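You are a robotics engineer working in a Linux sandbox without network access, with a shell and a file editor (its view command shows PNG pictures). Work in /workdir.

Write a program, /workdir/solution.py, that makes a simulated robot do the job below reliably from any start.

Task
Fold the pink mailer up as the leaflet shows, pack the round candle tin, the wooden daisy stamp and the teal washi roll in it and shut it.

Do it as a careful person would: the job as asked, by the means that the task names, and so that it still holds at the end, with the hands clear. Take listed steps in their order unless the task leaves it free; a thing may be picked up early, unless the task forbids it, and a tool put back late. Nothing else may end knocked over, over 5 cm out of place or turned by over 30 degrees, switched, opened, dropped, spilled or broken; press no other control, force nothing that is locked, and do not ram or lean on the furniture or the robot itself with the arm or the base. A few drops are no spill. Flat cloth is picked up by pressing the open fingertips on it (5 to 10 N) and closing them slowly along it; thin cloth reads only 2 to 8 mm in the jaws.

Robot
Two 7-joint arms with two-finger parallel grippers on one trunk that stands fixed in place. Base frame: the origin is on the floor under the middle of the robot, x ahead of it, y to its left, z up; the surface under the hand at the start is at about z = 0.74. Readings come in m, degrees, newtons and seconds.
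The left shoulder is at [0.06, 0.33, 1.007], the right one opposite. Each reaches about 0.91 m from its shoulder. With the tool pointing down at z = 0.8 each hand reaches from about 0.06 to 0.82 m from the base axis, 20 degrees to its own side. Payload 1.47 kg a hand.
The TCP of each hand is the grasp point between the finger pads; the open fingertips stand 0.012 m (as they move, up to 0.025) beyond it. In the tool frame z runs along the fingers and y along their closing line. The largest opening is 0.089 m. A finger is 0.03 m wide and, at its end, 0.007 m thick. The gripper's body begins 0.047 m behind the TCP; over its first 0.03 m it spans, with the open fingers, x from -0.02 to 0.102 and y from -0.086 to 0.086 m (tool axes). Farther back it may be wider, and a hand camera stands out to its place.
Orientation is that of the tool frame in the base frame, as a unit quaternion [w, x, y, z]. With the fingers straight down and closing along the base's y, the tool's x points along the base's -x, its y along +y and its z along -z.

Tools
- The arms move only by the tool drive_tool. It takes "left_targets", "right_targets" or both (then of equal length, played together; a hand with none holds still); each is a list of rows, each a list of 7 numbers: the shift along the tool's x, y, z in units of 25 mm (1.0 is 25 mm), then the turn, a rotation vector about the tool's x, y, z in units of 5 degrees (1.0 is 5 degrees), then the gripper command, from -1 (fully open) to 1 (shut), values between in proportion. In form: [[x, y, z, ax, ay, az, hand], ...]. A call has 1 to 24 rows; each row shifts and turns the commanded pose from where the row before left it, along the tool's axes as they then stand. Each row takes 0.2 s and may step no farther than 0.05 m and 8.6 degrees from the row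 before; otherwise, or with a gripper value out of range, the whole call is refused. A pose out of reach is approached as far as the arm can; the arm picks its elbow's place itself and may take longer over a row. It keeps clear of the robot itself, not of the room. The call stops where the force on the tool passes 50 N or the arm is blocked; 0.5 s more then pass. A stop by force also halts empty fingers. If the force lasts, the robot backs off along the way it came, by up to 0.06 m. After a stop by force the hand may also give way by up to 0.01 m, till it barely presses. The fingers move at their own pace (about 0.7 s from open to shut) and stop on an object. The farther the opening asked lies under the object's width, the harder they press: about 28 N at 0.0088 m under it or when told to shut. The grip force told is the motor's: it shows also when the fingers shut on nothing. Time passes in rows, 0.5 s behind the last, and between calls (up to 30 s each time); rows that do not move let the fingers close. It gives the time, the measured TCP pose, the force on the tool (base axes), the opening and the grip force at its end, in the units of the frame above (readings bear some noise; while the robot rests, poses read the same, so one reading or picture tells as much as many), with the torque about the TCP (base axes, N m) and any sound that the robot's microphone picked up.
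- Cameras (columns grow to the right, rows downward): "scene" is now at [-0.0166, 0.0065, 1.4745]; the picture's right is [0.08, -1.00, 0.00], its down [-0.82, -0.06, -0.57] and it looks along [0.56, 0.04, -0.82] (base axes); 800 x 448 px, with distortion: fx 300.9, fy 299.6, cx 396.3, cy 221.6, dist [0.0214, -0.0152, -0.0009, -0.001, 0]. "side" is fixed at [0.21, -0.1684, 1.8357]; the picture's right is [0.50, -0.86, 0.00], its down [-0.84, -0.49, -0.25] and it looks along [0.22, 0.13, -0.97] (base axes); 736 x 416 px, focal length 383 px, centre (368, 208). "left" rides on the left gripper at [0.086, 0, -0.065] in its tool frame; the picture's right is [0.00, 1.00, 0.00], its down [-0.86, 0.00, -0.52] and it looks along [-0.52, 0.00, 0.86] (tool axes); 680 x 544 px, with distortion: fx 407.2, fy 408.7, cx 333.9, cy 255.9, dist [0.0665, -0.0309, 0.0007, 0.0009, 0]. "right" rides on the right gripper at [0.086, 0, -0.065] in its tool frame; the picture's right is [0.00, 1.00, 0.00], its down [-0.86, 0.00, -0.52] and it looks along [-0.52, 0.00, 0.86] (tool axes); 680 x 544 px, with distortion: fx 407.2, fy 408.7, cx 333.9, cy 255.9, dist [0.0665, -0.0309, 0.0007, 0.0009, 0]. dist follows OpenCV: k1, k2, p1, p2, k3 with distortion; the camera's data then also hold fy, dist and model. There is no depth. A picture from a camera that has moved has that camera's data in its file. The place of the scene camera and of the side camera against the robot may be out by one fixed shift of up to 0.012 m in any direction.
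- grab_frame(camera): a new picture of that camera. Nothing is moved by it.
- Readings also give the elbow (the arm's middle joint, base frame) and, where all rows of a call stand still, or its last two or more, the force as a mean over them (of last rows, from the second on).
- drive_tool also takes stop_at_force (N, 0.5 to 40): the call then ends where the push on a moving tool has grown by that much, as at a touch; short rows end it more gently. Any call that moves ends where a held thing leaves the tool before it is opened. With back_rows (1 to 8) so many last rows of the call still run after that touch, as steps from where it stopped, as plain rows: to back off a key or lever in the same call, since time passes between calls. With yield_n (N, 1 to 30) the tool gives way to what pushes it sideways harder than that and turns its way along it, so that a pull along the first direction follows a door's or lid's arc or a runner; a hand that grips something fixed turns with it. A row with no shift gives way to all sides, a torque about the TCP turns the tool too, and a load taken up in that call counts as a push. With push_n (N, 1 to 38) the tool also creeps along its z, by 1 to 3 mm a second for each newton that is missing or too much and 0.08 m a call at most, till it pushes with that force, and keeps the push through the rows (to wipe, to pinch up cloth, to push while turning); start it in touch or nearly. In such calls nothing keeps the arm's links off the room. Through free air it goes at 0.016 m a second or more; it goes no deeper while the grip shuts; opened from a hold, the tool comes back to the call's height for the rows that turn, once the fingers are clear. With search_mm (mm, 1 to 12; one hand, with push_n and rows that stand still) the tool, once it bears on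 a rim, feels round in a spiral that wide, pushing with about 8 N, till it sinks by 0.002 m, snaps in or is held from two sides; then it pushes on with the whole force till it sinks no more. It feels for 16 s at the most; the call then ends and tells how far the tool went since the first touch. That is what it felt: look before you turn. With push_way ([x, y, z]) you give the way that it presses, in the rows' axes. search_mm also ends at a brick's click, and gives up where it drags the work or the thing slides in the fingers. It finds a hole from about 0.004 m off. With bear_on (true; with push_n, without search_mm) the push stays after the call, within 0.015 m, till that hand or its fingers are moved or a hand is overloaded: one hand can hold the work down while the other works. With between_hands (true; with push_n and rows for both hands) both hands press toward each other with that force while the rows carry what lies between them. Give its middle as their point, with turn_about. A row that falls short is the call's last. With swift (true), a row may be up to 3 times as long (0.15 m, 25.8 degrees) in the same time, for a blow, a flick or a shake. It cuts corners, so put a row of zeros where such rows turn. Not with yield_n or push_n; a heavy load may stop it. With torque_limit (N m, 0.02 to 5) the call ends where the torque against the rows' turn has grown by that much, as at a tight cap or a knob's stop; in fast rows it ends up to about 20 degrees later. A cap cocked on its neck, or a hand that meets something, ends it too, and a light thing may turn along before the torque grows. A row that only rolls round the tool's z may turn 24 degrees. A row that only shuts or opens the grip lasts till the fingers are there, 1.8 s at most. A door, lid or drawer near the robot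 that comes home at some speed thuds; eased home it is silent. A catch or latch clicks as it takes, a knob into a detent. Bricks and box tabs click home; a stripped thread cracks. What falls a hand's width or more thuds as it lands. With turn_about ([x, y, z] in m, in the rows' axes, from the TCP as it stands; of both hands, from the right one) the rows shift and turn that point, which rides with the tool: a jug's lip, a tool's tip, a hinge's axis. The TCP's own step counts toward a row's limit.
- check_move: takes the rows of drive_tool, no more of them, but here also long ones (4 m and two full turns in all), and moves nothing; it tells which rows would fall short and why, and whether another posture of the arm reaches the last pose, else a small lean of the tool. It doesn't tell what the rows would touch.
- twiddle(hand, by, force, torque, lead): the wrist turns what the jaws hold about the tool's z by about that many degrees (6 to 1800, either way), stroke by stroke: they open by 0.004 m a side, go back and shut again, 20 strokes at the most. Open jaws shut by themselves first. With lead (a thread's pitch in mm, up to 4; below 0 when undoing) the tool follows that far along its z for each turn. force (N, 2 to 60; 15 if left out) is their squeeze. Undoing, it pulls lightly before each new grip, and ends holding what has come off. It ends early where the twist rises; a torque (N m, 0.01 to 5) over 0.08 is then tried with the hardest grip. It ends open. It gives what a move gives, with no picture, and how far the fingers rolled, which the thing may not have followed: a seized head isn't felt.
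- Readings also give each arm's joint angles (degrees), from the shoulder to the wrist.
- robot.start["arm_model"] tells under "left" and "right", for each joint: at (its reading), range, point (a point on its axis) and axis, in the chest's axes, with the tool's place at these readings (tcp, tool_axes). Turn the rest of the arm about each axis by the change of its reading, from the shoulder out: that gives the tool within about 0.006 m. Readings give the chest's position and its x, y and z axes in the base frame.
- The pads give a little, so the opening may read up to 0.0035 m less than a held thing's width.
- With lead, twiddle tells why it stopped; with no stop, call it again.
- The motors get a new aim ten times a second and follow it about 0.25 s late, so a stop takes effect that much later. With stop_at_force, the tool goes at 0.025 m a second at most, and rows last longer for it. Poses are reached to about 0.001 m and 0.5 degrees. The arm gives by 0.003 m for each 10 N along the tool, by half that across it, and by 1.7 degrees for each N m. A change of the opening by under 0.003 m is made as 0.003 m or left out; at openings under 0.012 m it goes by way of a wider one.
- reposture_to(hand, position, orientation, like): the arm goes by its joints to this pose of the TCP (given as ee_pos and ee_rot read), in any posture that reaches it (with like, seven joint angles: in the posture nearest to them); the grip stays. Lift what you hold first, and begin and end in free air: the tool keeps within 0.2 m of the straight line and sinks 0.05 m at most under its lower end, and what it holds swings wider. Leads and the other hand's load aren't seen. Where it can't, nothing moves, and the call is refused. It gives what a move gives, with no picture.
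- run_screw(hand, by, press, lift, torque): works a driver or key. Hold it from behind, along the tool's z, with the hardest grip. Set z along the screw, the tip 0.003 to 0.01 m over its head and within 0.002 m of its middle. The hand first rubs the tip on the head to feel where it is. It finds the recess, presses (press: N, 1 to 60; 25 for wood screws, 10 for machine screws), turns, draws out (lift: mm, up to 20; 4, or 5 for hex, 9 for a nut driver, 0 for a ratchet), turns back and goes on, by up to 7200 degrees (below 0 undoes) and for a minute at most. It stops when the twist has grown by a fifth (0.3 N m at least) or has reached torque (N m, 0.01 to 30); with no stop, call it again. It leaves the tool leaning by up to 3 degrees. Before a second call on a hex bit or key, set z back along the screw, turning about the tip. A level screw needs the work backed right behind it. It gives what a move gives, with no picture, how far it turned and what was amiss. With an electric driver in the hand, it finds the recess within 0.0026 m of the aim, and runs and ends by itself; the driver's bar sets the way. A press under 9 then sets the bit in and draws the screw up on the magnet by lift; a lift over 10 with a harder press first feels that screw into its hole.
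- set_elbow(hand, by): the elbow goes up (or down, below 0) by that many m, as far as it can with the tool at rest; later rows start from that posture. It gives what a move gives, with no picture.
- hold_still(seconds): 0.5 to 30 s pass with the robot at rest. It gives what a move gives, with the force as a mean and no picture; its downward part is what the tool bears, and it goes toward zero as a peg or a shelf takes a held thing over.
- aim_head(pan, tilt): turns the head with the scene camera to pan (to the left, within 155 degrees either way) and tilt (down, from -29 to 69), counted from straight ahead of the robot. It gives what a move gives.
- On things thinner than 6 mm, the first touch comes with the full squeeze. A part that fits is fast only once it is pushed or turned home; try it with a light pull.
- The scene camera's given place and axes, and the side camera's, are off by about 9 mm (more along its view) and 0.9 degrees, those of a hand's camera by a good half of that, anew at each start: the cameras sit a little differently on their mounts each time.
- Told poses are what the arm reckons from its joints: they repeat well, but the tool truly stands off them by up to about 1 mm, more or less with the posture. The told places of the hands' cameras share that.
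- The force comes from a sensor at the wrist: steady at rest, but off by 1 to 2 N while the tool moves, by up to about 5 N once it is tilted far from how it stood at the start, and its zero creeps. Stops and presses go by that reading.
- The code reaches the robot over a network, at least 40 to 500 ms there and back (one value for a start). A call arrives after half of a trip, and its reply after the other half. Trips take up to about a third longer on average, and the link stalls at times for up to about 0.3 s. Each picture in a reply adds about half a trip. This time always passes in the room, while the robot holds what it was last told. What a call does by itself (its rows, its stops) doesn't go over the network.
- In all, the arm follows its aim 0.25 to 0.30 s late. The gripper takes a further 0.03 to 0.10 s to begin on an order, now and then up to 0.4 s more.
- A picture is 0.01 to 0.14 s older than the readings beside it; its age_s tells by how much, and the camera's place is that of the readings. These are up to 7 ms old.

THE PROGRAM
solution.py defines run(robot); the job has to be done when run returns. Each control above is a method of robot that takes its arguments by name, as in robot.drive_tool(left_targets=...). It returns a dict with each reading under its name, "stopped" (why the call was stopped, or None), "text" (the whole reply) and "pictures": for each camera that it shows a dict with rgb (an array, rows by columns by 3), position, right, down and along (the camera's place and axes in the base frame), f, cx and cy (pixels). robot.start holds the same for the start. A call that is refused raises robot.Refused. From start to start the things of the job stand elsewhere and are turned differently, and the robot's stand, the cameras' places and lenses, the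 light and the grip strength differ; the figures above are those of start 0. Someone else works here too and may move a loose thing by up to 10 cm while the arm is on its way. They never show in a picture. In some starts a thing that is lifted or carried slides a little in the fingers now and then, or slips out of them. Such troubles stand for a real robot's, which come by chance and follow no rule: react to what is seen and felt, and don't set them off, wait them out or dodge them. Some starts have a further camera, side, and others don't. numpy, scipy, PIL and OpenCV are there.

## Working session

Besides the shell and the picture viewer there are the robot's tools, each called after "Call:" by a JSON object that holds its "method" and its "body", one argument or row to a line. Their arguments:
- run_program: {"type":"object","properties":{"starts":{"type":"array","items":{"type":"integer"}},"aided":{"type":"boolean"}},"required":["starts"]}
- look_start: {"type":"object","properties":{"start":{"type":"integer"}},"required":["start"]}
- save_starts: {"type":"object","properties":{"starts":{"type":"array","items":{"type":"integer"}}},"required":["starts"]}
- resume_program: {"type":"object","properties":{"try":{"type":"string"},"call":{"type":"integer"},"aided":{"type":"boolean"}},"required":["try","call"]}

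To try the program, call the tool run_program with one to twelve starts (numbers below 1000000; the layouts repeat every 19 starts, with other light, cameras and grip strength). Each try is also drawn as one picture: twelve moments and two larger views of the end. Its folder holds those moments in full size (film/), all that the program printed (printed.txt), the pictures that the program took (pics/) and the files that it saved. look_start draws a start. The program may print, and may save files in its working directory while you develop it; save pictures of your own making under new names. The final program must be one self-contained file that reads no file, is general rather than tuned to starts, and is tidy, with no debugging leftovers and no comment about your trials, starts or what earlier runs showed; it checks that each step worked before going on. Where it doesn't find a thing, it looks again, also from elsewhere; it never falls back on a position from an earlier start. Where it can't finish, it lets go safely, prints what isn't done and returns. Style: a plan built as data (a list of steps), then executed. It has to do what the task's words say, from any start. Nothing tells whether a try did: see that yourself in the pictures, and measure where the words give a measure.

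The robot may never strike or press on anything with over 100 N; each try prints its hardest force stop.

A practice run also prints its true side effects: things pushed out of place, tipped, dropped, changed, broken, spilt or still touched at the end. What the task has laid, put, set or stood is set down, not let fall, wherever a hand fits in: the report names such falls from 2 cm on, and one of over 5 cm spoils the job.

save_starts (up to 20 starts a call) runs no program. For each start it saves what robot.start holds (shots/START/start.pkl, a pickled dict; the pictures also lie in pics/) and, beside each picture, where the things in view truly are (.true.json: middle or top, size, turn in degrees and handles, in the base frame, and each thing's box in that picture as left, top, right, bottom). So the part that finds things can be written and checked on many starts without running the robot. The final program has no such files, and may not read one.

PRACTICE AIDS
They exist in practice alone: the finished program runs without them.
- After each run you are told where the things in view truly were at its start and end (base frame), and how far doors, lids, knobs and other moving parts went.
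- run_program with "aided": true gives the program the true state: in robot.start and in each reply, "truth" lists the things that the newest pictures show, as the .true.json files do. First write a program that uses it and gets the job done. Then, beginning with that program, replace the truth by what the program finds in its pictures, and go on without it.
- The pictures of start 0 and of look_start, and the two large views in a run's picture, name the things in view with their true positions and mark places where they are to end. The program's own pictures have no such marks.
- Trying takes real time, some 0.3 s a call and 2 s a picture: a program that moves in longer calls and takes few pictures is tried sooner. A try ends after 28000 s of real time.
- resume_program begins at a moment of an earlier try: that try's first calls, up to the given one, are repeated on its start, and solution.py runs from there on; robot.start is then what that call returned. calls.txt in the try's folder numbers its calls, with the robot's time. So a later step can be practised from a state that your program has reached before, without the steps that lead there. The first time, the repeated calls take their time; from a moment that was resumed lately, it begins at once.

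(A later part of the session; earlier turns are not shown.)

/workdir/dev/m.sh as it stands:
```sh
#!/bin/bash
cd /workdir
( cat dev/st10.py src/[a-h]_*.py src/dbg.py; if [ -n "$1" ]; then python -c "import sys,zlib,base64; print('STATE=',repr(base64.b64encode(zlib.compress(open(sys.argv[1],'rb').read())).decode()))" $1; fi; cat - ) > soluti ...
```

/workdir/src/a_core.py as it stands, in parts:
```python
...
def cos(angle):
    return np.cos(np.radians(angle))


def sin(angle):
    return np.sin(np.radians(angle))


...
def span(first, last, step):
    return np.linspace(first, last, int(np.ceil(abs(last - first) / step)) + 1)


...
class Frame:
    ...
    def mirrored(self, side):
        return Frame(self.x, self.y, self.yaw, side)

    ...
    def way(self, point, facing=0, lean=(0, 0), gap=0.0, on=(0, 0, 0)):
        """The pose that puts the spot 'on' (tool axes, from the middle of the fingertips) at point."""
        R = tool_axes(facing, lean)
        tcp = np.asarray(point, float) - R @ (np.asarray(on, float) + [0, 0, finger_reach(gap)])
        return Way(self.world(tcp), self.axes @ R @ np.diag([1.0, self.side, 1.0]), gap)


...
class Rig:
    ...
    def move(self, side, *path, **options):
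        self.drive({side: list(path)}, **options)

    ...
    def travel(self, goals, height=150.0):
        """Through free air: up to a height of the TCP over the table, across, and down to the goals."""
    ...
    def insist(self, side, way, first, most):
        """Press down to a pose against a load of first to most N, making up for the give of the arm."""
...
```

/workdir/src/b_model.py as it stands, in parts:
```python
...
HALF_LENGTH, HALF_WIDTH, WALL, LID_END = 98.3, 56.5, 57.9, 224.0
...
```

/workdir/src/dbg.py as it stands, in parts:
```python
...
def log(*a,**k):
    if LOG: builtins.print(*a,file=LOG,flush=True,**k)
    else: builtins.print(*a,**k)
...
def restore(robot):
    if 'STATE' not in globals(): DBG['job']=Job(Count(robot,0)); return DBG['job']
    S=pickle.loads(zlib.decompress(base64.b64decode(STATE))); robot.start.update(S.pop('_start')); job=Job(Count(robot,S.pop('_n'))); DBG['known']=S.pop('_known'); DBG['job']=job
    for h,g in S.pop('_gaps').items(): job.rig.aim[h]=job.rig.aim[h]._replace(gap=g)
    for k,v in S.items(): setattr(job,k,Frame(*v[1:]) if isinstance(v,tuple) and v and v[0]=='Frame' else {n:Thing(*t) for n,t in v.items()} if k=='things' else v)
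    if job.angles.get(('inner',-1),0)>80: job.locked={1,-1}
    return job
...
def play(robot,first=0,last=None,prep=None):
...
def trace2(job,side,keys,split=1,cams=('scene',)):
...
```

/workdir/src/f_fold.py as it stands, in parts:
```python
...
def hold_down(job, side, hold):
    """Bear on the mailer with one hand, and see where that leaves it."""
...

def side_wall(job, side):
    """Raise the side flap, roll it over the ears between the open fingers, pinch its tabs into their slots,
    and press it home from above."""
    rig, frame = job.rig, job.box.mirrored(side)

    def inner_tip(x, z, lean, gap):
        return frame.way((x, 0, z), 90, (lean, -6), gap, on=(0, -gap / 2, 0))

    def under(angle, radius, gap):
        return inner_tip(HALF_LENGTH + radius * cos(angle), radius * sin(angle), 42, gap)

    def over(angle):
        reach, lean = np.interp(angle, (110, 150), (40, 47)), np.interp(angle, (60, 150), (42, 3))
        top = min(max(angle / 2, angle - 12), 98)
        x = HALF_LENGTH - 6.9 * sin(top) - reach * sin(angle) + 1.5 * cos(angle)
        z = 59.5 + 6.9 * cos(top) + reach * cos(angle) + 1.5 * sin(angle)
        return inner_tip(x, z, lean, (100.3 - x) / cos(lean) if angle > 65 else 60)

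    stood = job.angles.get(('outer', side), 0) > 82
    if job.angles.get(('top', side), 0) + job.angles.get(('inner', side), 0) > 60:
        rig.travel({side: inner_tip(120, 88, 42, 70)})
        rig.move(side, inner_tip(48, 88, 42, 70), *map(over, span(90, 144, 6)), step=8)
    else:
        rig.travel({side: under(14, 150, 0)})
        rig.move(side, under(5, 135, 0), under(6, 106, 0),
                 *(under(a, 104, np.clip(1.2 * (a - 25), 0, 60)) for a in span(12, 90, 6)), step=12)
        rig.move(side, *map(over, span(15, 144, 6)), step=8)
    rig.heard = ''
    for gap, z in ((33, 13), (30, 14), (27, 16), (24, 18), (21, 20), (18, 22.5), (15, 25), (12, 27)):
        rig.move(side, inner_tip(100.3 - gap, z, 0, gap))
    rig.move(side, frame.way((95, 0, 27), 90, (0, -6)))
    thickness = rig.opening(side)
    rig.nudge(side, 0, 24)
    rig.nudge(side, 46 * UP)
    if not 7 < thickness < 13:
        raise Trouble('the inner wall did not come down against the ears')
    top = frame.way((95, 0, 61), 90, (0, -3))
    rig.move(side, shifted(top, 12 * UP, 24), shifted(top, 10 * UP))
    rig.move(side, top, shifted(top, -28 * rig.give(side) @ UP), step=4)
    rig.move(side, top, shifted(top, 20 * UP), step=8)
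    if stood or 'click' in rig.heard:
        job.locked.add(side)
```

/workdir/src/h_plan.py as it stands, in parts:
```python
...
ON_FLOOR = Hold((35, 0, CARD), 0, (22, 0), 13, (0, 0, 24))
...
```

Call:
{"method": "resume_program", "body": {
  "try": "080_start1",
  "call": 243,
  "aided": true
}}

```text
start 1: the program ran to its end; ended at 500 s after 58 calls; force stops 0; side effects: wj mailer is still touched; picture: runs/087_start1/film.png
truly, at the start (base frame, m): pink mailer middle [0.515, 0.097, 0.741], turned -101.0 degrees; round candle tin middle [0.401, -0.287, 0.751], turned -136.0 degrees; pink mailer inside top [0.519, 0.096, 0.743], turned -101.0 degrees; wooden daisy stamp middle [0.546, 0.38, 0.749], turned 160.0 degrees; washi roll middle [0.575, -0.146, 0.748], turned 87.0 degrees; pink mailer right inner wall middle [0.478, -0.091, 0.741], turned to 0.0 degrees (shut 90.0, open 0.0); pink mailer left front ear middle [0.456, 0.23, 0.741], turned to -0.0 degrees (shut 90.0, open 0.0); pink mailer right wall top middle [0.484, -0.06, 0.741], turned to 0.0 degrees (shut 90.0, open 0.0); pink mailer front wall middle [0.432, 0.113, 0.741], turned to 0.0 degrees (shut 90.0, open 0.0); pink mailer right outer wall middle [0.491, -0.028, 0.741], turned to -0.0 degrees (shut 90.0, open 0.0); pink mailer left outer wall middle [0.54, 0.222, 0.741], turned to -0.0 degrees (shut 90.0, open 0.0); pink mailer right front ear middle [0.41, -0.005, 0.741], turned to -0.0 degrees (shut 90.0, open 0.0); pink mailer left wall top middle [0.546, 0.254, 0.741], turned to 0.0 degrees (shut 90.0, open 0.0); pink mailer left inner wall middle [0.552, 0.285, 0.741], turned to 0.0 degrees (shut 90.0, open 0.0); washi roll middle [0.47, 0.36,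 0.748], turned 0.0 degrees; pink mailer right back ear middle [0.575, -0.037, 0.741], turned to 0.0 degrees (shut 90.0, open 0.0)
truly, at the end (base frame, m): pink mailer middle [0.494, -0.001, 0.741], turned -92.0 degrees; round candle tin middle [0.401, -0.287, 0.751], turned -136.0 degrees; pink mailer inside top [0.498, -0.001, 0.743], turned -92.0 degrees; wooden daisy stamp middle [0.546, 0.38, 0.749], turned 160.0 degrees; washi roll middle [0.696, -0.223, 0.748], turned 82.0 degrees; pink mailer right wall top middle [0.491, -0.096, 0.799], turned to 92.0 degrees (shut 90.0, open 0.0); pink mailer left front ear middle [0.465, 0.098, 0.77], turned to 82.3 degrees (shut 90.0, open 0.0); pink mailer left back ear middle [0.53, 0.095, 0.77], turned to 85.8 degrees (shut 90.0, open 0.0); pink mailer front wall middle [0.437, 0.001, 0.77], turned to 87.9 degrees (shut 90.0, open 0.0); pink mailer back wall middle [0.552, -0.003, 0.771], turned to 87.9 degrees (shut 90.0, open 0.0); pink mailer right inner wall middle [0.491, -0.092, 0.771], turned to 87.3 degrees (shut 90.0, open 0.0); pink mailer right outer wall middle [0.491, -0.1, 0.771], turned to 89.5 degrees (shut 90.0, open 0.0); pink mailer right back ear middle [0.524, -0.097, 0.77], turned to 89.5 degrees (shut 90.0, open 0.0); pink mailer right front ear middle [0.459, -0.095, 0.77], turned to 89.5 degrees (shut 90.0, open 0.0); pink mailer left outer wall middle [0.499, 0.126, 0.742], turned to 0.0 degrees (shut 90.0, open 0.0); pink mailer right lid wing middle [0.581, -0.112, 0.846], turned to 0.8 degrees (shut 90.0, open 0.0)
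truly, parts that move: pink mailer right inner wall turns from 90 (shut) to 0 (open) degrees: 0 at the start, 0 to 110.1 on the way, 87.3 at the end; pink mailer left front ear turns from 90 (shut) to 0 (open) degrees: -0 at the start, -72.3 to 162 on the way, 82.3 at the end; pink mailer right wall top turns from 90 (shut) to 0 (open) degrees: 0 at the start, 0 to 93 on the way, 92 at the end; pink mailer front wall turns from 90 (shut) to 0 (open) degrees: 0 at the start, 0 to 159.4 on the way, 87.9 at the end; pink mailer right outer wall turns from 90 (shut) to 0 (open) degrees: -0 at the start, -0 to 90.4 on the way, 89.5 at the end; pink mailer left outer wall turns from 90 (shut) to 0 (open) degrees: -0 at the start, -0 to 3.9 on the way, 0 at the end; pink mailer right front ear turns from 90 (shut) to 0 (open) degrees: -0 at the start, -72.3 to 155.3 on the way, 89.5 at the end; pink mailer left wall top turns from 90 (shut) to 0 (open) degrees: 0 at the start, 0 to 0.1 on the way, 0.1 at the end
    oR tR iR F B eRF eRB
#255 28 2 1 87 86 80 83 [197, -1, 32] [0, -1, -1] 0 [0, -1, 23] [0.8, 0.5, 0.2]
#257 45 5 4 85 86 81 83 [184, 0, 63] [0, 0, -1] 20 [0, -1, 23] [0.8, 0.5, 0.2]
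#259 65 7 6 83 85 84 85 [159, 1, 79] [1, 0, 0] 50 [-1, -1, 23] [0.8, 0.5, 0.2]
#261 88 7 6 82 84 89 89 [120, 0, 84] [1, 0, 0] 60 [-1, -1, 24] [0.8, 0.5, 0.2]
#263 90 19 13 82 84 90 90 [98, 2, 81] [2, 1, 0] 60 [0, -1, 24] [0.8, 0.5, 0.2]
#265 90 42 12 82 84 90 90 [84, 1, 68] [2, -1, 1] 60 [-1, -1, 23] [0.8, 0.5, 0.2]
#267 90 66 12 82 84 90 90 [77, 1, 56] [0, 0, 2] 57 [0, -1, 24] [0.8, 0.5, 0.2]
#269 90 82 22 83 84 90 90 [77, 0, 41] [1, -1, 2] 53 [-1, -1, 24] [0.8, 0.5, 0.2]
#271 90 90 36 84 84 90 90 [77, 0, 30] [-1, -1, 2] 46 [0, 0, 23] [0.8, 0.5, 0.2]
#273 90 92 52 84 85 90 90 [82, 0, 21] [-1, 0, 1] 37 [-1, -1, 24] [0.8, 0.5, 0.2]
#275 90 93 62 85 85 90 90 [84, 0, 12] [-1, -2, 0] 33 [0, 0, 23] [0.8, 0.5, 0.2]
#277 89 93 63 85 85 89 89 [85, 0, 14] [-2, 0, -1] 30 [-1, -1, 24] [0.8, 0.5, 0.2]
#279 89 93 66 85 85 89 89 [86, 0, 16] [-1, -1, -1] 27 [-1, -1, 24] [0.8, 0.5, 0.2]
#281 89 93 68 85 85 89 89 [88, 1, 19] [-2, 0, -1] 24 [-1, -1, 24] [0.8, 0.5, 0.2]
#283 89 93 69 85 85 89 89 [88, 0, 19] [-3, 1, -1] 22 [0, -1, 23] [0.8, 0.5, 0.2]
#285 89 84 82 85 85 89 89 [90, -1, 20] [-3, 0, -3] 20 [-1, 0, 23] [0.8, 1.5, 0.2]
#287 89 77 93 85 85 89 89 [92, -1, 22] [-4, 0, -5] 16 [0, 0, 24] [0.8, 1.5, 0.2]
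#289 89 72 100 85 85 89 89 [93, -1, 24] [-5, 0, -5] 14 [0, 0, 23] [0.8, 1.5, 0.2]
#291 90 70 110 85 85 90 90 [95, -1, 25] [-1, -4, -2] 9 [0, 0, 23] [0.8, 1.5, 0.2]
#293 90 76 103 85 85 90 90 [95, 0, 26] [0, -1, 0] 25 [0, 0, 23] [0.8, 1.5, 0.2]
#295 90 76 103 85 85 90 90 [95, 0, 72] [0, -1, -1] 25 [0, 0, 23] [0.8, 1.5, 0.2]
#297 90 77 102 85 85 90 90 [95, 0, 71] [0, -1, 0] 0 [0, 0, 24] [0.8, 1.5, 0.2]
#299 90 92 89 88 88 90 90 [94, 0, 60] [-1, 0, 26] 0 [0, 0, 23] [0.8, 1.5, 0.2]
#301 90 92 87 88 88 90 90 [95, 0, 81] [0, 0, -1] 0 [0, 0, 24] [0.8, 1.5, 0.2]
{1}
```

```bash
cd /workdir; python - <<'E'
p='src/f_fold.py'; s=open(p).read()
a=s.index("def side_wall(job, side):")
s=s[:a]+'''def side_wall(job, side):
    """Raise the side flap, crease its top down on the ears, roll it over them between the open fingers,
    pinch its tabs into their slots, and press it home from above."""
    rig, frame = job.rig, job.box.mirrored(side)

    def inner_tip(x, z, lean, gap):
        return frame.way((x, 0, z), 90, (lean, -6), gap, on=(0, -gap / 2, 0))

    def clasp(x, z, lean, slack=0.0):
        """The inner fingertip at x and z, the outer one against the upright wall."""
        return inner_tip(x, z, lean, (HALF_LENGTH + 2 + slack - x) / cos(lean))

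    def under(angle, radius, gap):
        return inner_tip(HALF_LENGTH + radius * cos(angle), radius * sin(angle), 42, gap)

    def over(angle):
        reach, top = np.interp(angle, (110, 150), (40, 47)), min(max(angle / 2, angle - 12), 98)
        return (HALF_LENGTH - 6.9 * sin(top) - reach * sin(angle) + 1.5 * cos(angle),
                59.5 + 6.9 * cos(top) + reach * cos(angle) + 1.5 * sin(angle), np.interp(angle, (60, 150), (42, 3)))

    stood = job.angles.get(('outer', side), 0) > 82
    if job.angles.get(('top', side), 0) + job.angles.get(('inner', side), 0) > 60:
        rig.travel({side: inner_tip(125, 90, 52, 60)})
    else:
        rig.travel({side: under(14, 150, 0)})
        rig.move(side, under(5, 135, 0), under(6, 106, 0),
                 *(under(a, 104, np.clip(1.2 * (a - 25), 0, 60)) for a in span(12, 90, 6)),
                 *(inner_tip(*over(a), 60) for a in span(15, 45, 6)), step=12)
    rig.move(side, *(clasp(*pose) for pose in np.linspace((66, 90, 52, 3), (91, 68, 52, 1), 10)), step=8)
    rig.insist(side, clasp(91, 60, 52, 1), 12, 20)
    rig.move(side, *(clasp(*pose) for pose in np.linspace((91, 65, 52), over(90), 10)),
             *(clasp(*over(a)) for a in span(96, 144, 6)), step=8)
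    rig.heard = ''
    for x, z in ((67.3, 13), (70.3, 14), (73.3, 16), (76.3, 18), (79.3, 20), (82.3, 22.5), (85.3, 25), (88.3, 27)):
        rig.move(side, clasp(x, z, 0))
'''+s[s.index("    rig.move(side, frame.way((95, 0, 27), 90, (0, -6)))"):]
open(p,'w').write(s)
E
dev/m.sh runs/084_start0/state337.pkl <<'E'
@guarded
def run(robot):
    job=restore(robot); rig=job.rig
    hold_down(job,-1,ON_FLOOR)
    trace2(job,1,'oR tR iR F B eRF eRB',5,('scene',))
    side_wall(job,1)
    print(job.locked)
E
```

```text
(no output)
```

Call:
{"method": "resume_program", "body": {
  "try": "084_start0",
  "call": 337,
  "aided": true
}}

```text
start 0: the program ran to its end; ended at 644 s after 54 calls; force stops 0; side effects: wj mailer is still touched; picture: runs/088_start0/film.png
truly, at the start (base frame, m): pink mailer middle [0.528, 0.032, 0.741], turned -117.0 degrees; round candle tin middle [0.417, -0.233, 0.751], turned -50.0 degrees; pink mailer inside top [0.531, 0.03, 0.743], turned -117.0 degrees; wooden daisy stamp middle [0.438, 0.4, 0.749], turned 62.0 degrees; washi roll middle [0.431, -0.35, 0.748], turned -132.0 degrees; pink mailer front wall middle [0.451, 0.07, 0.741], turned to 0.0 degrees (shut 90.0, open 0.0); pink mailer left front ear middle [0.506, 0.177, 0.741], turned to -0.0 degrees (shut 90.0, open 0.0); pink mailer left outer wall middle [0.585, 0.146, 0.741], turned to -0.0 degrees (shut 90.0, open 0.0); pink mailer left wall top middle [0.599, 0.175, 0.741], turned to 0.0 degrees (shut 90.0, open 0.0); pink mailer right front ear middle [0.399, -0.037, 0.741], turned to -0.0 degrees (shut 90.0, open 0.0); washi roll middle [0.42, 0.31, 0.748], turned 0.0 degrees; pink mailer left inner wall middle [0.614, 0.203, 0.741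], turned to 0.0 degrees (shut 90.0, open 0.0); pink mailer back wall middle [0.604, -0.007, 0.741], turned to -0.0 degrees (shut 90.0, open 0.0); pink mailer right outer wall middle [0.47, -0.082, 0.741], turned to -0.0 degrees (shut 90.0, open 0.0); pink mailer left back ear middle [0.657, 0.101, 0.741], turned to 0.0 degrees (shut 90.0, open 0.0); pink mailer right wall top middle [0.456, -0.111, 0.741], turned to 0.0 degrees (shut 90.0, open 0.0)
truly, at the end (base frame, m): pink mailer middle [0.501, -0.076, 0.741], turned -93.0 degrees; round candle tin middle [0.357, -0.393, 0.751], turned -48.0 degrees; pink mailer inside top [0.505, -0.076, 0.743], turned -93.0 degrees; wooden daisy stamp middle [0.438, 0.4, 0.749], turned 62.0 degrees; washi roll middle [0.452, -0.381, 0.748], turned -132.0 degrees; pink mailer right inner wall middle [0.497, -0.186, 0.805], turned to 69.4 degrees (shut 90.0, open 0.0); pink mailer left front ear middle [0.47, 0.025, 0.772], turned to 80.3 degrees (shut 90.0, open 0.0); pink mailer left back ear middle [0.539, 0.021, 0.771], turned to 81.5 degrees (shut 90.0, open 0.0); pink mailer right wall top middle [0.495, -0.212, 0.79], turned to 36.1 degrees (shut 90.0, open 0.0); pink mailer front wall middle [0.441, -0.073, 0.77], turned to 82.7 degrees (shut 90.0, open 0.0); pink mailer back wall middle [0.56, -0.079, 0.771], turned to 86.7 degrees (shut 90.0, open 0.0); pink mailer right front ear middle [0.461, -0.173, 0.772], turned to 80.5 degrees (shut 90.0, open 0.0); pink mailer right back ear middle [0.53, -0.175, 0.771], turned to 83.8 degrees (shut 90.0, open 0.0); pink mailer right outer wall middle [0.496, -0.193, 0.764], turned to 50.1 degrees (shut 90.0, open 0.0); pink mailer left outer wall middle [0.507, 0.051,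 0.742], turned to 0.3 degrees (shut 90.0, open 0.0); pink mailer right lid wing middle [0.589, -0.188, 0.845], turned to 0.3 degrees (shut 90.0, open 0.0)
truly, parts that move: pink mailer front wall turns from 90 (shut) to 0 (open) degrees: 0 at the start, 0 to 82.7 on the way, 82.7 at the end; pink mailer left front ear turns from 90 (shut) to 0 (open) degrees: -0 at the start, -0 to 80.3 on the way, 80.3 at the end; pink mailer left outer wall turns from 90 (shut) to 0 (open) degrees: -0 at the start, -0 to 0.4 on the way, 0.3 at the end; pink mailer left wall top turns from 90 (shut) to 0 (open) degrees: 0 at the start, 0 to 0 on the way, 0 at the end; pink mailer right front ear turns from 90 (shut) to 0 (open) degrees: -0 at the start, -0 to 90 on the way, 80.5 at the end; pink mailer left inner wall turns from 90 (shut) to 0 (open) degrees: 0 at the start, 0 to 0 on the way, -0 at the end; pink mailer back wall turns from 90 (shut) to 0 (open) degrees: -0 at the start, -0 to 88.3 on the way, 86.7 at the end; pink mailer right outer wall turns from 90 (shut) to 0 (open) degrees: -0 at the start, -0 to 90.5 on the way, 50.1 at the end
    oR tR iR F B eRF eRB
#349 88 35 65 82 87 89 89 [90, 1, 64] [1, 0, -1] 41 [0, -1, 25] [-1.2, 1.3, -1.1]
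#351 89 35 65 82 87 89 90 [96, 0, 61] [1, 1, 0] 16 [0, -1, 24] [-1.2, 1.3, -1.1]
#353 88 64 78 82 87 89 89 [97, 0, 53] [2, 2, 12] 19 [0, -1, 24] [-1.2, 1.3, -1.1]
#355 90 36 65 82 87 90 90 [87, 0, 51] [2, 0, -1] 36 [0, -1, 24] [-1.2, 1.3, -1.1]
#357 90 36 65 82 87 90 90 [76, 0, 48] [2, 1, -1] 56 [0, -2, 25] [-1.2, 1.3, -1.1]
#359 90 44 79 82 87 90 90 [78, 1, 33] [4, 1, 2] 47 [0, -1, 24] [-1.2, 1.3, -1.1]
#361 90 52 92 82 87 90 90 [83, 1, 22] [3, 1, 2] 38 [0, -1, 24] [-1.2, 1.3, -1.1]
#365 88 55 99 82 87 89 89 [85, 0, 14] [1, 1, 1] 33 [-2, -1, 26] [-0.2, 1.3, -0.1]
#367 89 55 102 82 87 89 89 [87, 0, 14] [-1, 1, -1] 30 [-2, -1, 26] [-0.2, 1.3, -0.1]
#369 89 55 104 82 87 89 89 [88, 1, 17] [-1, 2, 0] 28 [-2, -1, 26] [-0.2, 1.3, -0.1]
#371 89 55 107 82 87 89 89 [90, 1, 18] [-1, 0, 0] 25 [-2, -1, 26] [-0.2, 1.3, -0.1]
#373 89 55 109 82 87 89 89 [91, 0, 21] [-1, 1, -1] 21 [-2, -1, 26] [-0.2, 1.3, -0.1]
#375 90 56 112 82 87 89 90 [92, 1, 23] [-1, 1, -1] 18 [-2, -1, 26] [-0.2, 1.3, -0.1]
#377 90 56 115 82 87 90 90 [94, 1, 25] [-1, 1, -1] 16 [-2, -1, 26] [-0.2, 1.3, -0.1]
#379 90 57 119 82 87 90 90 [95, 0, 27] [-2, 1, -2] 12 [-2, -1, 26] [-0.2, 1.3, -0.1]
#381 90 58 121 82 87 90 90 [95, 0, 27] [-2, 1, 1] 9 [-2, -1, 26] [-0.2, 1.3, -0.1]
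#383 89 58 109 82 87 89 90 [96, 1, 27] [-1, 2, -1] 24 [-2, -1, 26] [-0.2, 1.3, -0.1]
#385 57 37 71 82 87 82 85 [96, 1, 73] [0, 1, 0] 24 [-2, 0, 26] [-0.2, 1.3, -0.1]
#387 51 37 71 82 87 81 84 [96, 1, 72] [0, 1, -1] 0 [-2, -1, 26] [-0.2, 1.3, -0.1]
#389 50 37 82 82 87 80 84 [96, 1, 62] [-1, 1, 29] 0 [-2, 0, 25] [-0.2, 1.3, -0.1]
#391 50 36 69 83 87 80 84 [97, 0, 82] [0, 1, -1] 0 [-2, -1, 26] [-0.2, 1.3, -0.1]
set()
```

```bash
cd /workdir; python - <<'E'
p='src/f_fold.py'; s=open(p).read()
s=s.replace("(66, 90, 52, 3), (91, 68, 52, 1), 10)","(66, 90, 52, 3), (93.5, 68, 58, 0), 10)").replace("rig.insist(side, clasp(91, 60, 52, 1), 12, 20)","rig.insist(side, clasp(93.5, 57, 58), 15, 24)").replace("np.linspace((91, 65, 52), over(90), 10)","np.linspace((93.5, 65, 58), over(90), 10)")
open(p,'w').write(s)
E
dev/m.sh runs/084_start0/state337.pkl <<'E'
@guarded
def run(robot):
    job=restore(robot); rig=job.rig
    hold_down(job,-1,ON_FLOOR)
    trace2(job,1,'oR tR iR F B eRF eRB',10,('scene',))
    side_wall(job,1)
    print(job.locked)
E
```

```text
(no output)
```

Call:
{"method": "resume_program", "body": {
  "try": "084_start0",
  "call": 337,
  "aided": true
}}

```text
start 0: the program ran to its end; ended at 642 s after 50 calls; force stops 0; side effects: wj mailer is still touched; picture: runs/089_start0/film.png
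truly, at the start (base frame, m): pink mailer middle [0.528, 0.032, 0.741], turned -117.0 degrees; round candle tin middle [0.417, -0.233, 0.751], turned -50.0 degrees; pink mailer inside top [0.531, 0.03, 0.743], turned -117.0 degrees; wooden daisy stamp middle [0.438, 0.4, 0.749], turned 62.0 degrees; washi roll middle [0.431, -0.35, 0.748], turned -132.0 degrees; pink mailer front wall middle [0.451, 0.07, 0.741], turned to 0.0 degrees (shut 90.0, open 0.0); pink mailer left front ear middle [0.506, 0.177, 0.741], turned to -0.0 degrees (shut 90.0, open 0.0); pink mailer left outer wall middle [0.585, 0.146, 0.741], turned to -0.0 degrees (shut 90.0, open 0.0); pink mailer left wall top middle [0.599, 0.175, 0.741], turned to 0.0 degrees (shut 90.0, open 0.0); pink mailer right front ear middle [0.399, -0.037, 0.741], turned to -0.0 degrees (shut 90.0, open 0.0); washi roll middle [0.42, 0.31, 0.748], turned 0.0 degrees; pink mailer left inner wall middle [0.614, 0.203, 0.741], turned to 0.0 degrees (shut 90.0, open 0.0); pink mailer back wall middle [0.604, -0.007, 0.741], turned to -0.0 degrees (shut 90.0, open 0.0); pink mailer right outer wall middle [0.47, -0.082, 0.741], turned to -0.0 degrees (shut 90.0, open 0.0); pink mailer left back ear middle [0.657, 0.101, 0.741], turned to 0.0 degrees (shut 90.0, open 0.0); pink mailer right wall top middle [0.456, -0.111, 0.741], turned to 0.0 degrees (shut 90.0, open 0.0)
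truly, at the end (base frame, m): pink mailer middle [0.502, -0.076, 0.741], turned -93.0 degrees; round candle tin middle [0.357, -0.393, 0.751], turned -48.0 degrees; pink mailer inside top [0.506, -0.076, 0.743], turned -93.0 degrees; wooden daisy stamp middle [0.438, 0.4, 0.749], turned 62.0 degrees; washi roll middle [0.452, -0.381, 0.748], turned -132.0 degrees; pink mailer right inner wall middle [0.497, -0.185, 0.805], turned to 69.6 degrees (shut 90.0, open 0.0); pink mailer left front ear middle [0.471, 0.025, 0.772], turned to 80.3 degrees (shut 90.0, open 0.0); pink mailer left back ear middle [0.54, 0.021, 0.771], turned to 81.5 degrees (shut 90.0, open 0.0); pink mailer right wall top middle [0.496, -0.211, 0.79], turned to 34.6 degrees (shut 90.0, open 0.0); pink mailer front wall middle [0.442, -0.073, 0.77], turned to 83.2 degrees (shut 90.0, open 0.0); pink mailer back wall middle [0.56, -0.078, 0.771], turned to 86.5 degrees (shut 90.0, open 0.0); pink mailer right front ear middle [0.462, -0.173, 0.772], turned to 81.1 degrees (shut 90.0, open 0.0); pink mailer right back ear middle [0.531, -0.175, 0.771], turned to 83.8 degrees (shut 90.0, open 0.0); pink mailer right outer wall middle [0.497, -0.192, 0.764], turned to 50.8 degrees (shut 90.0, open 0.0); pink mailer left outer wall middle [0.507, 0.052, 0.742], turned to 0.3 degrees (shut 90.0, open 0.0); pink mailer right lid wing middle [0.59, -0.188, 0.845], turned to 0.3 degrees (shut 90.0, open 0.0)
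truly, parts that move: pink mailer front wall turns from 90 (shut) to 0 (open) degrees: 0 at the start, 0 to 83.2 on the way, 83.2 at the end; pink mailer left front ear turns from 90 (shut) to 0 (open) degrees: -0 at the start, -0 to 80.3 on the way, 80.3 at the end; pink mailer left outer wall turns from 90 (shut) to 0 (open) degrees: -0 at the start, -0 to 0.4 on the way, 0.3 at the end; pink mailer left wall top turns from 90 (shut) to 0 (open) degrees: 0 at the start, 0 to 0 on the way, 0 at the end; pink mailer right front ear turns from 90 (shut) to 0 (open) degrees: -0 at the start, -0 to 90 on the way, 81.1 at the end; pink mailer left inner wall turns from 90 (shut) to 0 (open) degrees: 0 at the start, 0 to 0 on the way, -0 at the end; pink mailer back wall turns from 90 (shut) to 0 (open) degrees: -0 at the start, -0 to 88.3 on the way, 86.5 at the end; pink mailer right outer wall turns from 90 (shut) to 0 (open) degrees: -0 at the start, -0 to 90.4 on the way, 50.8 at the end
    oR tR iR F B eRF eRB
#349 90 35 65 82 87 90 90 [97, 0, 63] [2, 0, -1] 13 [0, -1, 24] [-1.3, 1.1, -1.1]
#351 90 61 65 82 87 90 90 [97, 1, 56] [3, -1, 21] 19 [0, -1, 24] [-1.3, 1.1, -1.1]
#353 90 64 65 82 87 90 90 [97, 1, 55] [2, -1, 24] 20 [1, 0, 24] [-1.3, 1.1, -1.1]
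#355 90 36 65 82 87 90 90 [76, 1, 49] [3, 0, -2] 56 [0, -1, 24] [-1.3, 1.1, -1.1]
#359 87 52 94 82 87 89 89 [82, -1, 20] [-1, 1, 0] 37 [-4, -3, 26] [0.7, 0.2, -0.1]
#361 88 54 100 82 87 89 89 [84, -1, 12] [0, 0, 0] 34 [-5, -3, 28] [0.7, 0.2, -0.1]
#363 89 55 103 82 87 89 89 [86, -1, 13] [-1, 1, 0] 30 [-5, -3, 28] [0.7, 0.2, -0.1]
#365 89 55 105 82 87 89 89 [88, -1, 15] [-1, 1, 0] 27 [-5, -3, 28] [0.7, 0.2, -0.1]
#367 89 56 107 82 87 89 89 [89, -1, 16] [-1, 1, 0] 24 [-5, -3, 28] [0.7, 0.2, -0.1]
#369 89 56 110 82 87 89 89 [91, 0, 19] [-1, 2, 0] 21 [-5, -3, 28] [0.7, 0.2, -0.1]
#371 90 56 112 82 87 89 90 [92, -1, 21] [-1, 1, -1] 18 [-5, -3, 28] [0.7, 0.2, -0.1]
#373 90 57 115 82 87 90 90 [93, 0, 23] [-2, 1, -1] 16 [-4, -3, 27] [0.7, 0.2, -0.1]
#375 90 58 119 82 87 90 90 [95, 0, 25] [-3, 1, -2] 12 [-5, -3, 28] [0.7, 0.2, -0.1]
#377 90 59 121 82 87 90 90 [95, 0, 25] [-3, 2, 0] 9 [-5, -3, 28] [0.7, 0.2, -0.1]
#379 89 58 110 82 87 89 90 [96, -1, 24] [-1, 1, 0] 24 [-5, -3, 28] [0.7, 0.2, -0.1]
#381 59 37 72 82 87 83 85 [97, 0, 71] [0, 1, -1] 24 [-3, -1, 25] [-0.3, 0.2, -0.1]
#383 52 37 73 82 87 81 84 [96, -1, 70] [0, 1, 0] 0 [-3, -2, 25] [-0.3, 0.2, -0.1]
#385 51 35 84 83 86 81 84 [95, 0, 62] [-1, -1, 33] 0 [-2, -1, 25] [-0.3, 0.2, -0.1]
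#387 51 35 70 83 86 81 84 [96, -1, 80] [0, 1, -1] 0 [-3, -2, 26] [-0.3, 0.2, -0.1]
set()
```

```bash
cd /workdir; python - <<'E'
p='src/f_fold.py'; s=open(p).read()
s=s.replace("(66, 90, 52, 3), (93.5, 68, 58, 0), 10)","(66, 90, 52, 3), (89, 67, 48, 0), 10)").replace("rig.insist(side, clasp(93.5, 57, 58), 15, 24)","rig.insist(side, clasp(89, 53, 48), 12, 24)").replace("np.linspace((93.5, 65, 58), over(90), 10)","np.linspace((89, 63, 48), over(90), 10)")
open(p,'w').write(s)
E
dev/m.sh runs/084_start0/state337.pkl <<'E'
@guarded
def run(robot):
    job=restore(robot); rig=job.rig
    hold_down(job,-1,ON_FLOOR)
    trace2(job,1,'oR tR iR F B eRF eRB',10,('scene',))
    side_wall(job,1)
    print(job.locked)
E
```

```text
(no output)
```

Call:
{"method": "resume_program", "body": {
  "try": "084_start0",
  "call": 337,
  "aided": true
}}

```text
start 0: the program ran to its end; ended at 643 s after 50 calls; force stops 0; side effects: wj mailer is still touched; picture: runs/090_start0/film.png
truly, at the start (base frame, m): pink mailer middle [0.528, 0.032, 0.741], turned -117.0 degrees; round candle tin middle [0.417, -0.233, 0.751], turned -50.0 degrees; pink mailer inside top [0.531, 0.03, 0.743], turned -117.0 degrees; wooden daisy stamp middle [0.438, 0.4, 0.749], turned 62.0 degrees; washi roll middle [0.431, -0.35, 0.748], turned -132.0 degrees; pink mailer front wall middle [0.451, 0.07, 0.741], turned to 0.0 degrees (shut 90.0, open 0.0); pink mailer left front ear middle [0.506, 0.177, 0.741], turned to -0.0 degrees (shut 90.0, open 0.0); pink mailer left outer wall middle [0.585, 0.146, 0.741], turned to -0.0 degrees (shut 90.0, open 0.0); pink mailer left wall top middle [0.599, 0.175, 0.741], turned to 0.0 degrees (shut 90.0, open 0.0); pink mailer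 right front ear middle [0.399, -0.037, 0.741], turned to -0.0 degrees (shut 90.0, open 0.0); washi roll middle [0.42, 0.31, 0.748], turned 0.0 degrees; pink mailer left inner wall middle [0.614, 0.203, 0.741], turned to 0.0 degrees (shut 90.0, open 0.0); pink mailer back wall middle [0.604, -0.007, 0.741], turned to -0.0 degrees (shut 90.0, open 0.0); pink mailer right outer wall middle [0.47, -0.082, 0.741], turned to -0.0 degrees (shut 90.0, open 0.0); pink mailer left back ear middle [0.657, 0.101, 0.741], turned to 0.0 degrees (shut 90.0, open 0.0); pink mailer right wall top middle [0.456, -0.111, 0.741], turned to 0.0 degrees (shut 90.0, open 0.0)
truly, at the end (base frame, m): pink mailer middle [0.501, -0.076, 0.741], turned -92.0 degrees; round candle tin middle [0.357, -0.393, 0.751], turned -48.0 degrees; pink mailer inside top [0.505, -0.076, 0.743], turned -92.0 degrees; wooden daisy stamp middle [0.438, 0.4, 0.749], turned 62.0 degrees; washi roll middle [0.452, -0.381, 0.748], turned -132.0 degrees; pink mailer right inner wall middle [0.497, -0.186, 0.805], turned to 68.9 degrees (shut 90.0, open 0.0); pink mailer left front ear middle [0.47, 0.025, 0.772], turned to 80.3 degrees (shut 90.0, open 0.0); pink mailer left back ear middle [0.539, 0.021, 0.771], turned to 81.5 degrees (shut 90.0, open 0.0); pink mailer right wall top middle [0.496, -0.211, 0.79], turned to 35.3 degrees (shut 90.0, open 0.0); pink mailer front wall middle [0.442, -0.073, 0.77], turned to 83.4 degrees (shut 90.0, open 0.0); pink mailer back wall middle [0.56, -0.079, 0.771], turned to 86.6 degrees (shut 90.0, open 0.0); pink mailer right front ear middle [0.462, -0.173, 0.772], turned to 81.3 degrees (shut 90.0, open 0.0); pink mailer right back ear middle [0.531, -0.175, 0.771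], turned to 83.8 degrees (shut 90.0, open 0.0); pink mailer right outer wall middle [0.496, -0.193, 0.764], turned to 50.6 degrees (shut 90.0, open 0.0); pink mailer left outer wall middle [0.507, 0.051, 0.742], turned to 0.3 degrees (shut 90.0, open 0.0); pink mailer right lid wing middle [0.589, -0.188, 0.845], turned to 0.3 degrees (shut 90.0, open 0.0)
truly, parts that move: pink mailer front wall turns from 90 (shut) to 0 (open) degrees: 0 at the start, 0 to 83.4 on the way, 83.4 at the end; pink mailer left front ear turns from 90 (shut) to 0 (open) degrees: -0 at the start, -0 to 80.3 on the way, 80.3 at the end; pink mailer left outer wall turns from 90 (shut) to 0 (open) degrees: -0 at the start, -0 to 0.4 on the way, 0.3 at the end; pink mailer left wall top turns from 90 (shut) to 0 (open) degrees: 0 at the start, 0 to 0 on the way, 0 at the end; pink mailer right front ear turns from 90 (shut) to 0 (open) degrees: -0 at the start, -0 to 90 on the way, 81.3 at the end; pink mailer left inner wall turns from 90 (shut) to 0 (open) degrees: 0 at the start, 0 to 0 on the way, -0 at the end; pink mailer back wall turns from 90 (shut) to 0 (open) degrees: -0 at the start, -0 to 88.3 on the way, 86.6 at the end; pink mailer right outer wall turns from 90 (shut) to 0 (open) degrees: -0 at the start, -0 to 90.4 on the way, 50.6 at the end
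    oR tR iR F B eRF eRB
#349 90 35 65 82 87 90 90 [95, 1, 61] [2, 1, -1] 17 [0, -2, 24] [-1.3, 1.2, -1.1]
#351 90 65 85 82 87 90 90 [94, 0, 50] [2, -2, 20] 20 [0, -1, 23] [-1.3, 1.2, -1.1]
#353 90 68 85 82 87 90 90 [94, 0, 49] [0, -1, 23] 21 [0, -1, 24] [-1.3, 1.2, -1.1]
#355 90 36 65 82 87 90 90 [77, 0, 48] [2, 0, 0] 56 [0, -1, 23] [-1.3, 1.2, -1.1]
#357 90 52 92 82 87 90 90 [83, 1, 21] [3, 1, 2] 38 [0, -1, 24] [-1.3, 1.2, -1.1]
#359 90 55 98 82 87 90 90 [85, 0, 13] [3, 0, 1] 33 [0, -2, 24] [-1.3, 1.2, -1.1]
#361 90 55 100 82 87 90 90 [86, 0, 13] [1, 1, 0] 31 [0, -2, 24] [-1.3, 1.2, -1.1]
#363 90 55 103 82 87 90 90 [88, 0, 14] [3, 2, -1] 28 [0, -2, 24] [-1.3, 1.2, -1.1]
#367 89 57 106 82 87 89 89 [89, 0, 17] [-1, 0, -1] 24 [-3, -3, 27] [-0.3, 1.3, -1.1]
#369 89 57 108 82 87 89 89 [91, 0, 19] [-1, 1, 0] 21 [-2, -3, 27] [-0.3, 1.3, -1.1]
#371 89 57 110 82 87 89 90 [93, 0, 21] [-1, 0, -1] 18 [-2, -3, 27] [-0.3, 1.3, -1.1]
#373 90 58 114 82 87 90 90 [94, 0, 24] [-1, 1, -1] 16 [-2, -3, 27] [-0.3, 1.3, -1.1]
#375 90 58 118 82 87 90 90 [95, 0, 26] [-2, 0, -2] 12 [-2, -3, 27] [-0.3, 1.3, -1.1]
#377 90 59 120 82 87 90 90 [96, 0, 25] [-3, -1, -1] 9 [-2, -3, 27] [-0.3, 1.3, -0.1]
#379 89 58 109 82 87 89 89 [96, 0, 26] [-1, 1, 0] 24 [-2, -3, 27] [-0.3, 1.3, -0.1]
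#381 59 37 72 82 87 83 85 [96, 0, 71] [0, 0, 0] 24 [-3, -3, 27] [-0.3, 1.3, -1.1]
#383 52 38 72 82 87 81 84 [97, 0, 70] [0, 1, 0] 0 [-2, -3, 27] [-0.3, 1.3, -1.1]
#385 51 35 83 83 87 81 84 [96, 1, 62] [-1, -2, 33] 0 [-2, -2, 26] [-0.3, 1.3, -1.1]
#387 51 35 69 83 87 81 84 [96, 0, 80] [0, 1, 0] 0 [-2, -3, 26] [-0.3, 1.3, -1.1]
set()
```

```bash
cd /workdir; python - <<'E'
p='src/f_fold.py'; s=open(p).read()
s=s.replace("(66, 90, 52, 3), (89, 67, 48, 0), 10)","(66, 90, 52, 3), (85, 66, 42, 2), 8)").replace("rig.insist(side, clasp(89, 53, 48), 12, 24)","rig.insist(side, clasp(83, 56, 42, 2), 8, 18)").replace("np.linspace((89, 63, 48), over(90), 10)","np.linspace((83, 60, 42), over(96), 8)").replace("span(96, 144, 6)","span(102, 144, 6)")
open(p,'w').write(s)
E
dev/m.sh runs/080_start0/state280.pkl <<'E'
@guarded
def run(robot):
    job=restore(robot); rig=job.rig
    hold_down(job,-1,ON_FLOOR)
    trace2(job,1,'oR tR iR F B eRF eRB',8,('scene',))
    side_wall(job,1)
    print(job.locked)
E
```

```text
(no output)
```

Call:
{"method": "resume_program", "body": {
  "try": "080_start0",
  "call": 280,
  "aided": true
}}

```text
start 0: the program ran to its end; ended at 547 s after 54 calls; force stops 0; side effects: wj mailer is still touched; picture: runs/091_start0/film.png
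truly, at the start (base frame, m): pink mailer middle [0.528, 0.032, 0.741], turned -117.0 degrees; round candle tin middle [0.417, -0.233, 0.751], turned -50.0 degrees; pink mailer inside top [0.531, 0.03, 0.743], turned -117.0 degrees; wooden daisy stamp middle [0.438, 0.4, 0.749], turned 62.0 degrees; washi roll middle [0.431, -0.35, 0.748], turned -132.0 degrees; pink mailer front wall middle [0.451, 0.07, 0.741], turned to 0.0 degrees (shut 90.0, open 0.0); pink mailer left front ear middle [0.506, 0.177, 0.741], turned to -0.0 degrees (shut 90.0, open 0.0); pink mailer left outer wall middle [0.585, 0.146, 0.741], turned to -0.0 degrees (shut 90.0, open 0.0); pink mailer left wall top middle [0.599, 0.175, 0.741], turned to 0.0 degrees (shut 90.0, open 0.0); pink mailer right front ear middle [0.399, -0.037, 0.741], turned to -0.0 degrees (shut 90.0, open 0.0); washi roll middle [0.42, 0.31, 0.748], turned 0.0 degrees; pink mailer left inner wall middle [0.614, 0.203, 0.741], turned to 0.0 degrees (shut 90.0, open 0.0); pink mailer back wall middle [0.604, -0.007, 0.741], turned to -0.0 degrees (shut 90.0, open 0.0); pink mailer right outer wall middle [0.47, -0.082, 0.741], turned to -0.0 degrees (shut 90.0, open 0.0); pink mailer left back ear middle [0.657, 0.101, 0.741], turned to 0.0 degrees (shut 90.0, open 0.0); pink mailer right wall top middle [0.456, -0.111, 0.741], turned to 0.0 degrees (shut 90.0, open 0.0)
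truly, at the end (base frame, m): pink mailer middle [0.5, -0.075, 0.741], turned -92.0 degrees; round candle tin middle [0.357, -0.393, 0.751], turned -48.0 degrees; pink mailer inside top [0.504, -0.075, 0.743], turned -92.0 degrees; wooden daisy stamp middle [0.438, 0.4, 0.749], turned 62.0 degrees; washi roll middle [0.452, -0.381, 0.748], turned -132.0 degrees; pink mailer right wall top middle [0.496, -0.17, 0.799], turned to 93.4 degrees (shut 90.0, open 0.0); pink mailer left front ear middle [0.471, 0.026, 0.77], turned to 80.4 degrees (shut 90.0, open 0.0); pink mailer left back ear middle [0.537, 0.022, 0.77], turned to 81.6 degrees (shut 90.0, open 0.0); pink mailer front wall middle [0.442, -0.072, 0.77], turned to 87.8 degrees (shut 90.0, open 0.0); pink mailer right outer wall middle [0.496, -0.173, 0.771], turned to 89.5 degrees (shut 90.0, open 0.0); pink mailer back wall middle [0.557, -0.077, 0.771], turned to 87.7 degrees (shut 90.0, open 0.0); pink mailer right inner wall middle [0.496, -0.166, 0.771], turned to 85.9 degrees (shut 90.0, open 0.0); pink mailer right front ear middle [0.463, -0.168, 0.77], turned to 89.5 degrees (shut 90.0, open 0.0); pink mailer right back ear middle [0.528, -0.171, 0.77], turned to 89.5 degrees (shut 90.0, open 0.0); pink mailer left outer wall middle [0.505, 0.053, 0.742], turned to 0.2 degrees (shut 90.0, open 0.0); pink mailer right lid wing middle [0.586, -0.187, 0.846], turned to 0.3 degrees (shut 90.0, open 0.0)
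truly, parts that move: pink mailer front wall turns from 90 (shut) to 0 (open) degrees: 0 at the start, 0 to 88.5 on the way, 87.8 at the end; pink mailer left front ear turns from 90 (shut) to 0 (open) degrees: -0 at the start, -0 to 80.4 on the way, 80.4 at the end; pink mailer left outer wall turns from 90 (shut) to 0 (open) degrees: -0 at the start, -0 to 0.2 on the way, 0.2 at the end; pink mailer left wall top turns from 90 (shut) to 0 (open) degrees: 0 at the start, 0 to 0 on the way, 0 at the end; pink mailer right front ear turns from 90 (shut) to 0 (open) degrees: -0 at the start, -0 to 90.1 on the way, 89.5 at the end; pink mailer left inner wall turns from 90 (shut) to 0 (open) degrees: 0 at the start, 0 to 0 on the way, -0 at the end; pink mailer back wall turns from 90 (shut) to 0 (open) degrees: -0 at the start, -0 to 87.7 on the way, 87.7 at the end; pink mailer right outer wall turns from 90 (shut) to 0 (open) degrees: -0 at the start, -0 to 90.5 on the way, 89.5 at the end
    oR tR iR F B eRF eRB
#292 46 5 4 86 81 82 80 [184, 0, 63] [1, 1, 0] 20 [0, 0, 23] [-1.2, 0.5, -1.0]
#294 89 7 6 84 80 89 89 [120, 0, 85] [0, 0, 0] 60 [0, 0, 24] [-1.2, 0.5, -1.0]
#296 90 33 13 84 80 90 90 [90, 1, 75] [2, 0, 1] 60 [0, 0, 24] [-1.2, 0.5, -1.0]
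#298 89 53 11 84 81 89 89 [94, 1, 62] [-1, 1, 5] 24 [1, 0, 23] [-1.2, 0.5, -1.0]
#300 88 80 30 84 82 89 90 [93, 1, 48] [0, 3, 8] 28 [0, 0, 23] [-1.2, 0.5, -1.0]
#302 90 75 21 84 82 90 92 [76, 1, 46] [0, 1, 2] 54 [0, 0, 24] [-1.2, 0.5, -1.0]
#304 90 87 55 84 84 90 92 [82, 0, 21] [1, 0, 3] 38 [1, 0, 23] [-1.2, 0.5, -1.0]
#306 90 89 64 84 84 90 92 [85, 0, 13] [1, 1, 2] 33 [0, 0, 23] [-1.2, 0.5, -1.0]
#308 90 90 66 84 84 90 91 [86, 0, 13] [1, 2, -1] 31 [0, 0, 24] [-1.2, 0.5, -1.0]
#310 90 90 68 84 84 90 91 [88, 0, 14] [2, 0, -1] 28 [0, 0, 24] [-1.2, 0.5, -1.0]
#314 89 91 70 84 84 89 90 [89, 0, 17] [0, 2, -1] 24 [-3, -3, 27] [-0.2, 0.6, -1.0]
#316 89 90 73 84 84 89 89 [90, -1, 19] [1, 1, -2] 22 [-3, -3, 27] [-0.2, 0.6, -1.0]
#318 89 84 82 84 84 89 89 [92, 0, 21] [-1, -1, -3] 20 [-2, -3, 27] [-0.2, 0.6, -1.0]
#320 89 79 90 84 84 89 89 [93, 0, 23] [-2, 1, -5] 17 [-2, -2, 27] [-0.2, 0.6, -1.0]
#322 89 73 100 84 84 89 89 [94, -1, 24] [-3, 2, -7] 14 [-2, -2, 27] [-0.2, 0.6, -1.0]
#324 90 70 110 84 84 90 90 [96, -1, 25] [1, -1, -4] 10 [-3, -3, 27] [-1.2, 0.5, -1.0]
#326 90 74 105 84 84 90 90 [96, -1, 25] [0, 0, 0] 24 [-2, -2, 27] [-1.2, 0.5, -1.0]
#328 90 75 104 84 84 90 90 [96, 0, 72] [0, 0, -1] 24 [-3, -3, 27] [-1.2, 0.5, -1.0]
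#330 90 75 104 84 84 90 90 [95, -1, 71] [0, 0, 0] 0 [-2, -2, 27] [-1.2, 0.5, -1.0]
#332 90 94 87 88 88 90 90 [95, 0, 60] [-3, 1, 26] 0 [-2, -2, 26] [-1.2, 0.5, -1.0]
#334 90 93 86 88 88 90 90 [96, -1, 81] [0, 0, -1] 0 [-3, -3, 27] [-1.2, 0.5, -1.0]
{1}
```

```bash
cd /workdir; sed -i 's/clasp(83, 56, 42, 2), 8, 18)/clasp(83, 54.5, 42, 2), 9, 18)/' src/f_fold.py; dev/m.sh <<'E'
def run(robot): play(robot)
E
cat > dev/sum.sh <<'E'
#!/bin/bash
for d in "$@"; do echo "== $d"; grep -E "TROUBLE|LIMIT|NEAR|stopped|>> .*(force|block|reach|thud)" $d/log.txt | cut -c1-170 | head -12; python - $d <<'P'
import sys,re
L=open(sys.argv[1]+'/log.txt').read().split('\n')
E=[[float(v) for v in re.search(r'err \[(.*?)\]',l)[1].split(',')] for l in L if l.startswith(' #') and 'err [' in l]
import numpy as np
if E: print('  max box err',np.abs(E).max(0))
S={}
for l in L:
    m=re.match(r'   #\d+ (\w+) (\w+) .* s=([\d.]+)',l)
    if m: S.setdefault(m[1]+'/'+m[2][0],[]).append(m[3][1:])
print('  ',' '.join(k+':'+','.join(sorted(set(v))) for k,v in S.items()))
P
done
E
chmod +x dev/sum.sh
```

```text
(no output)
```

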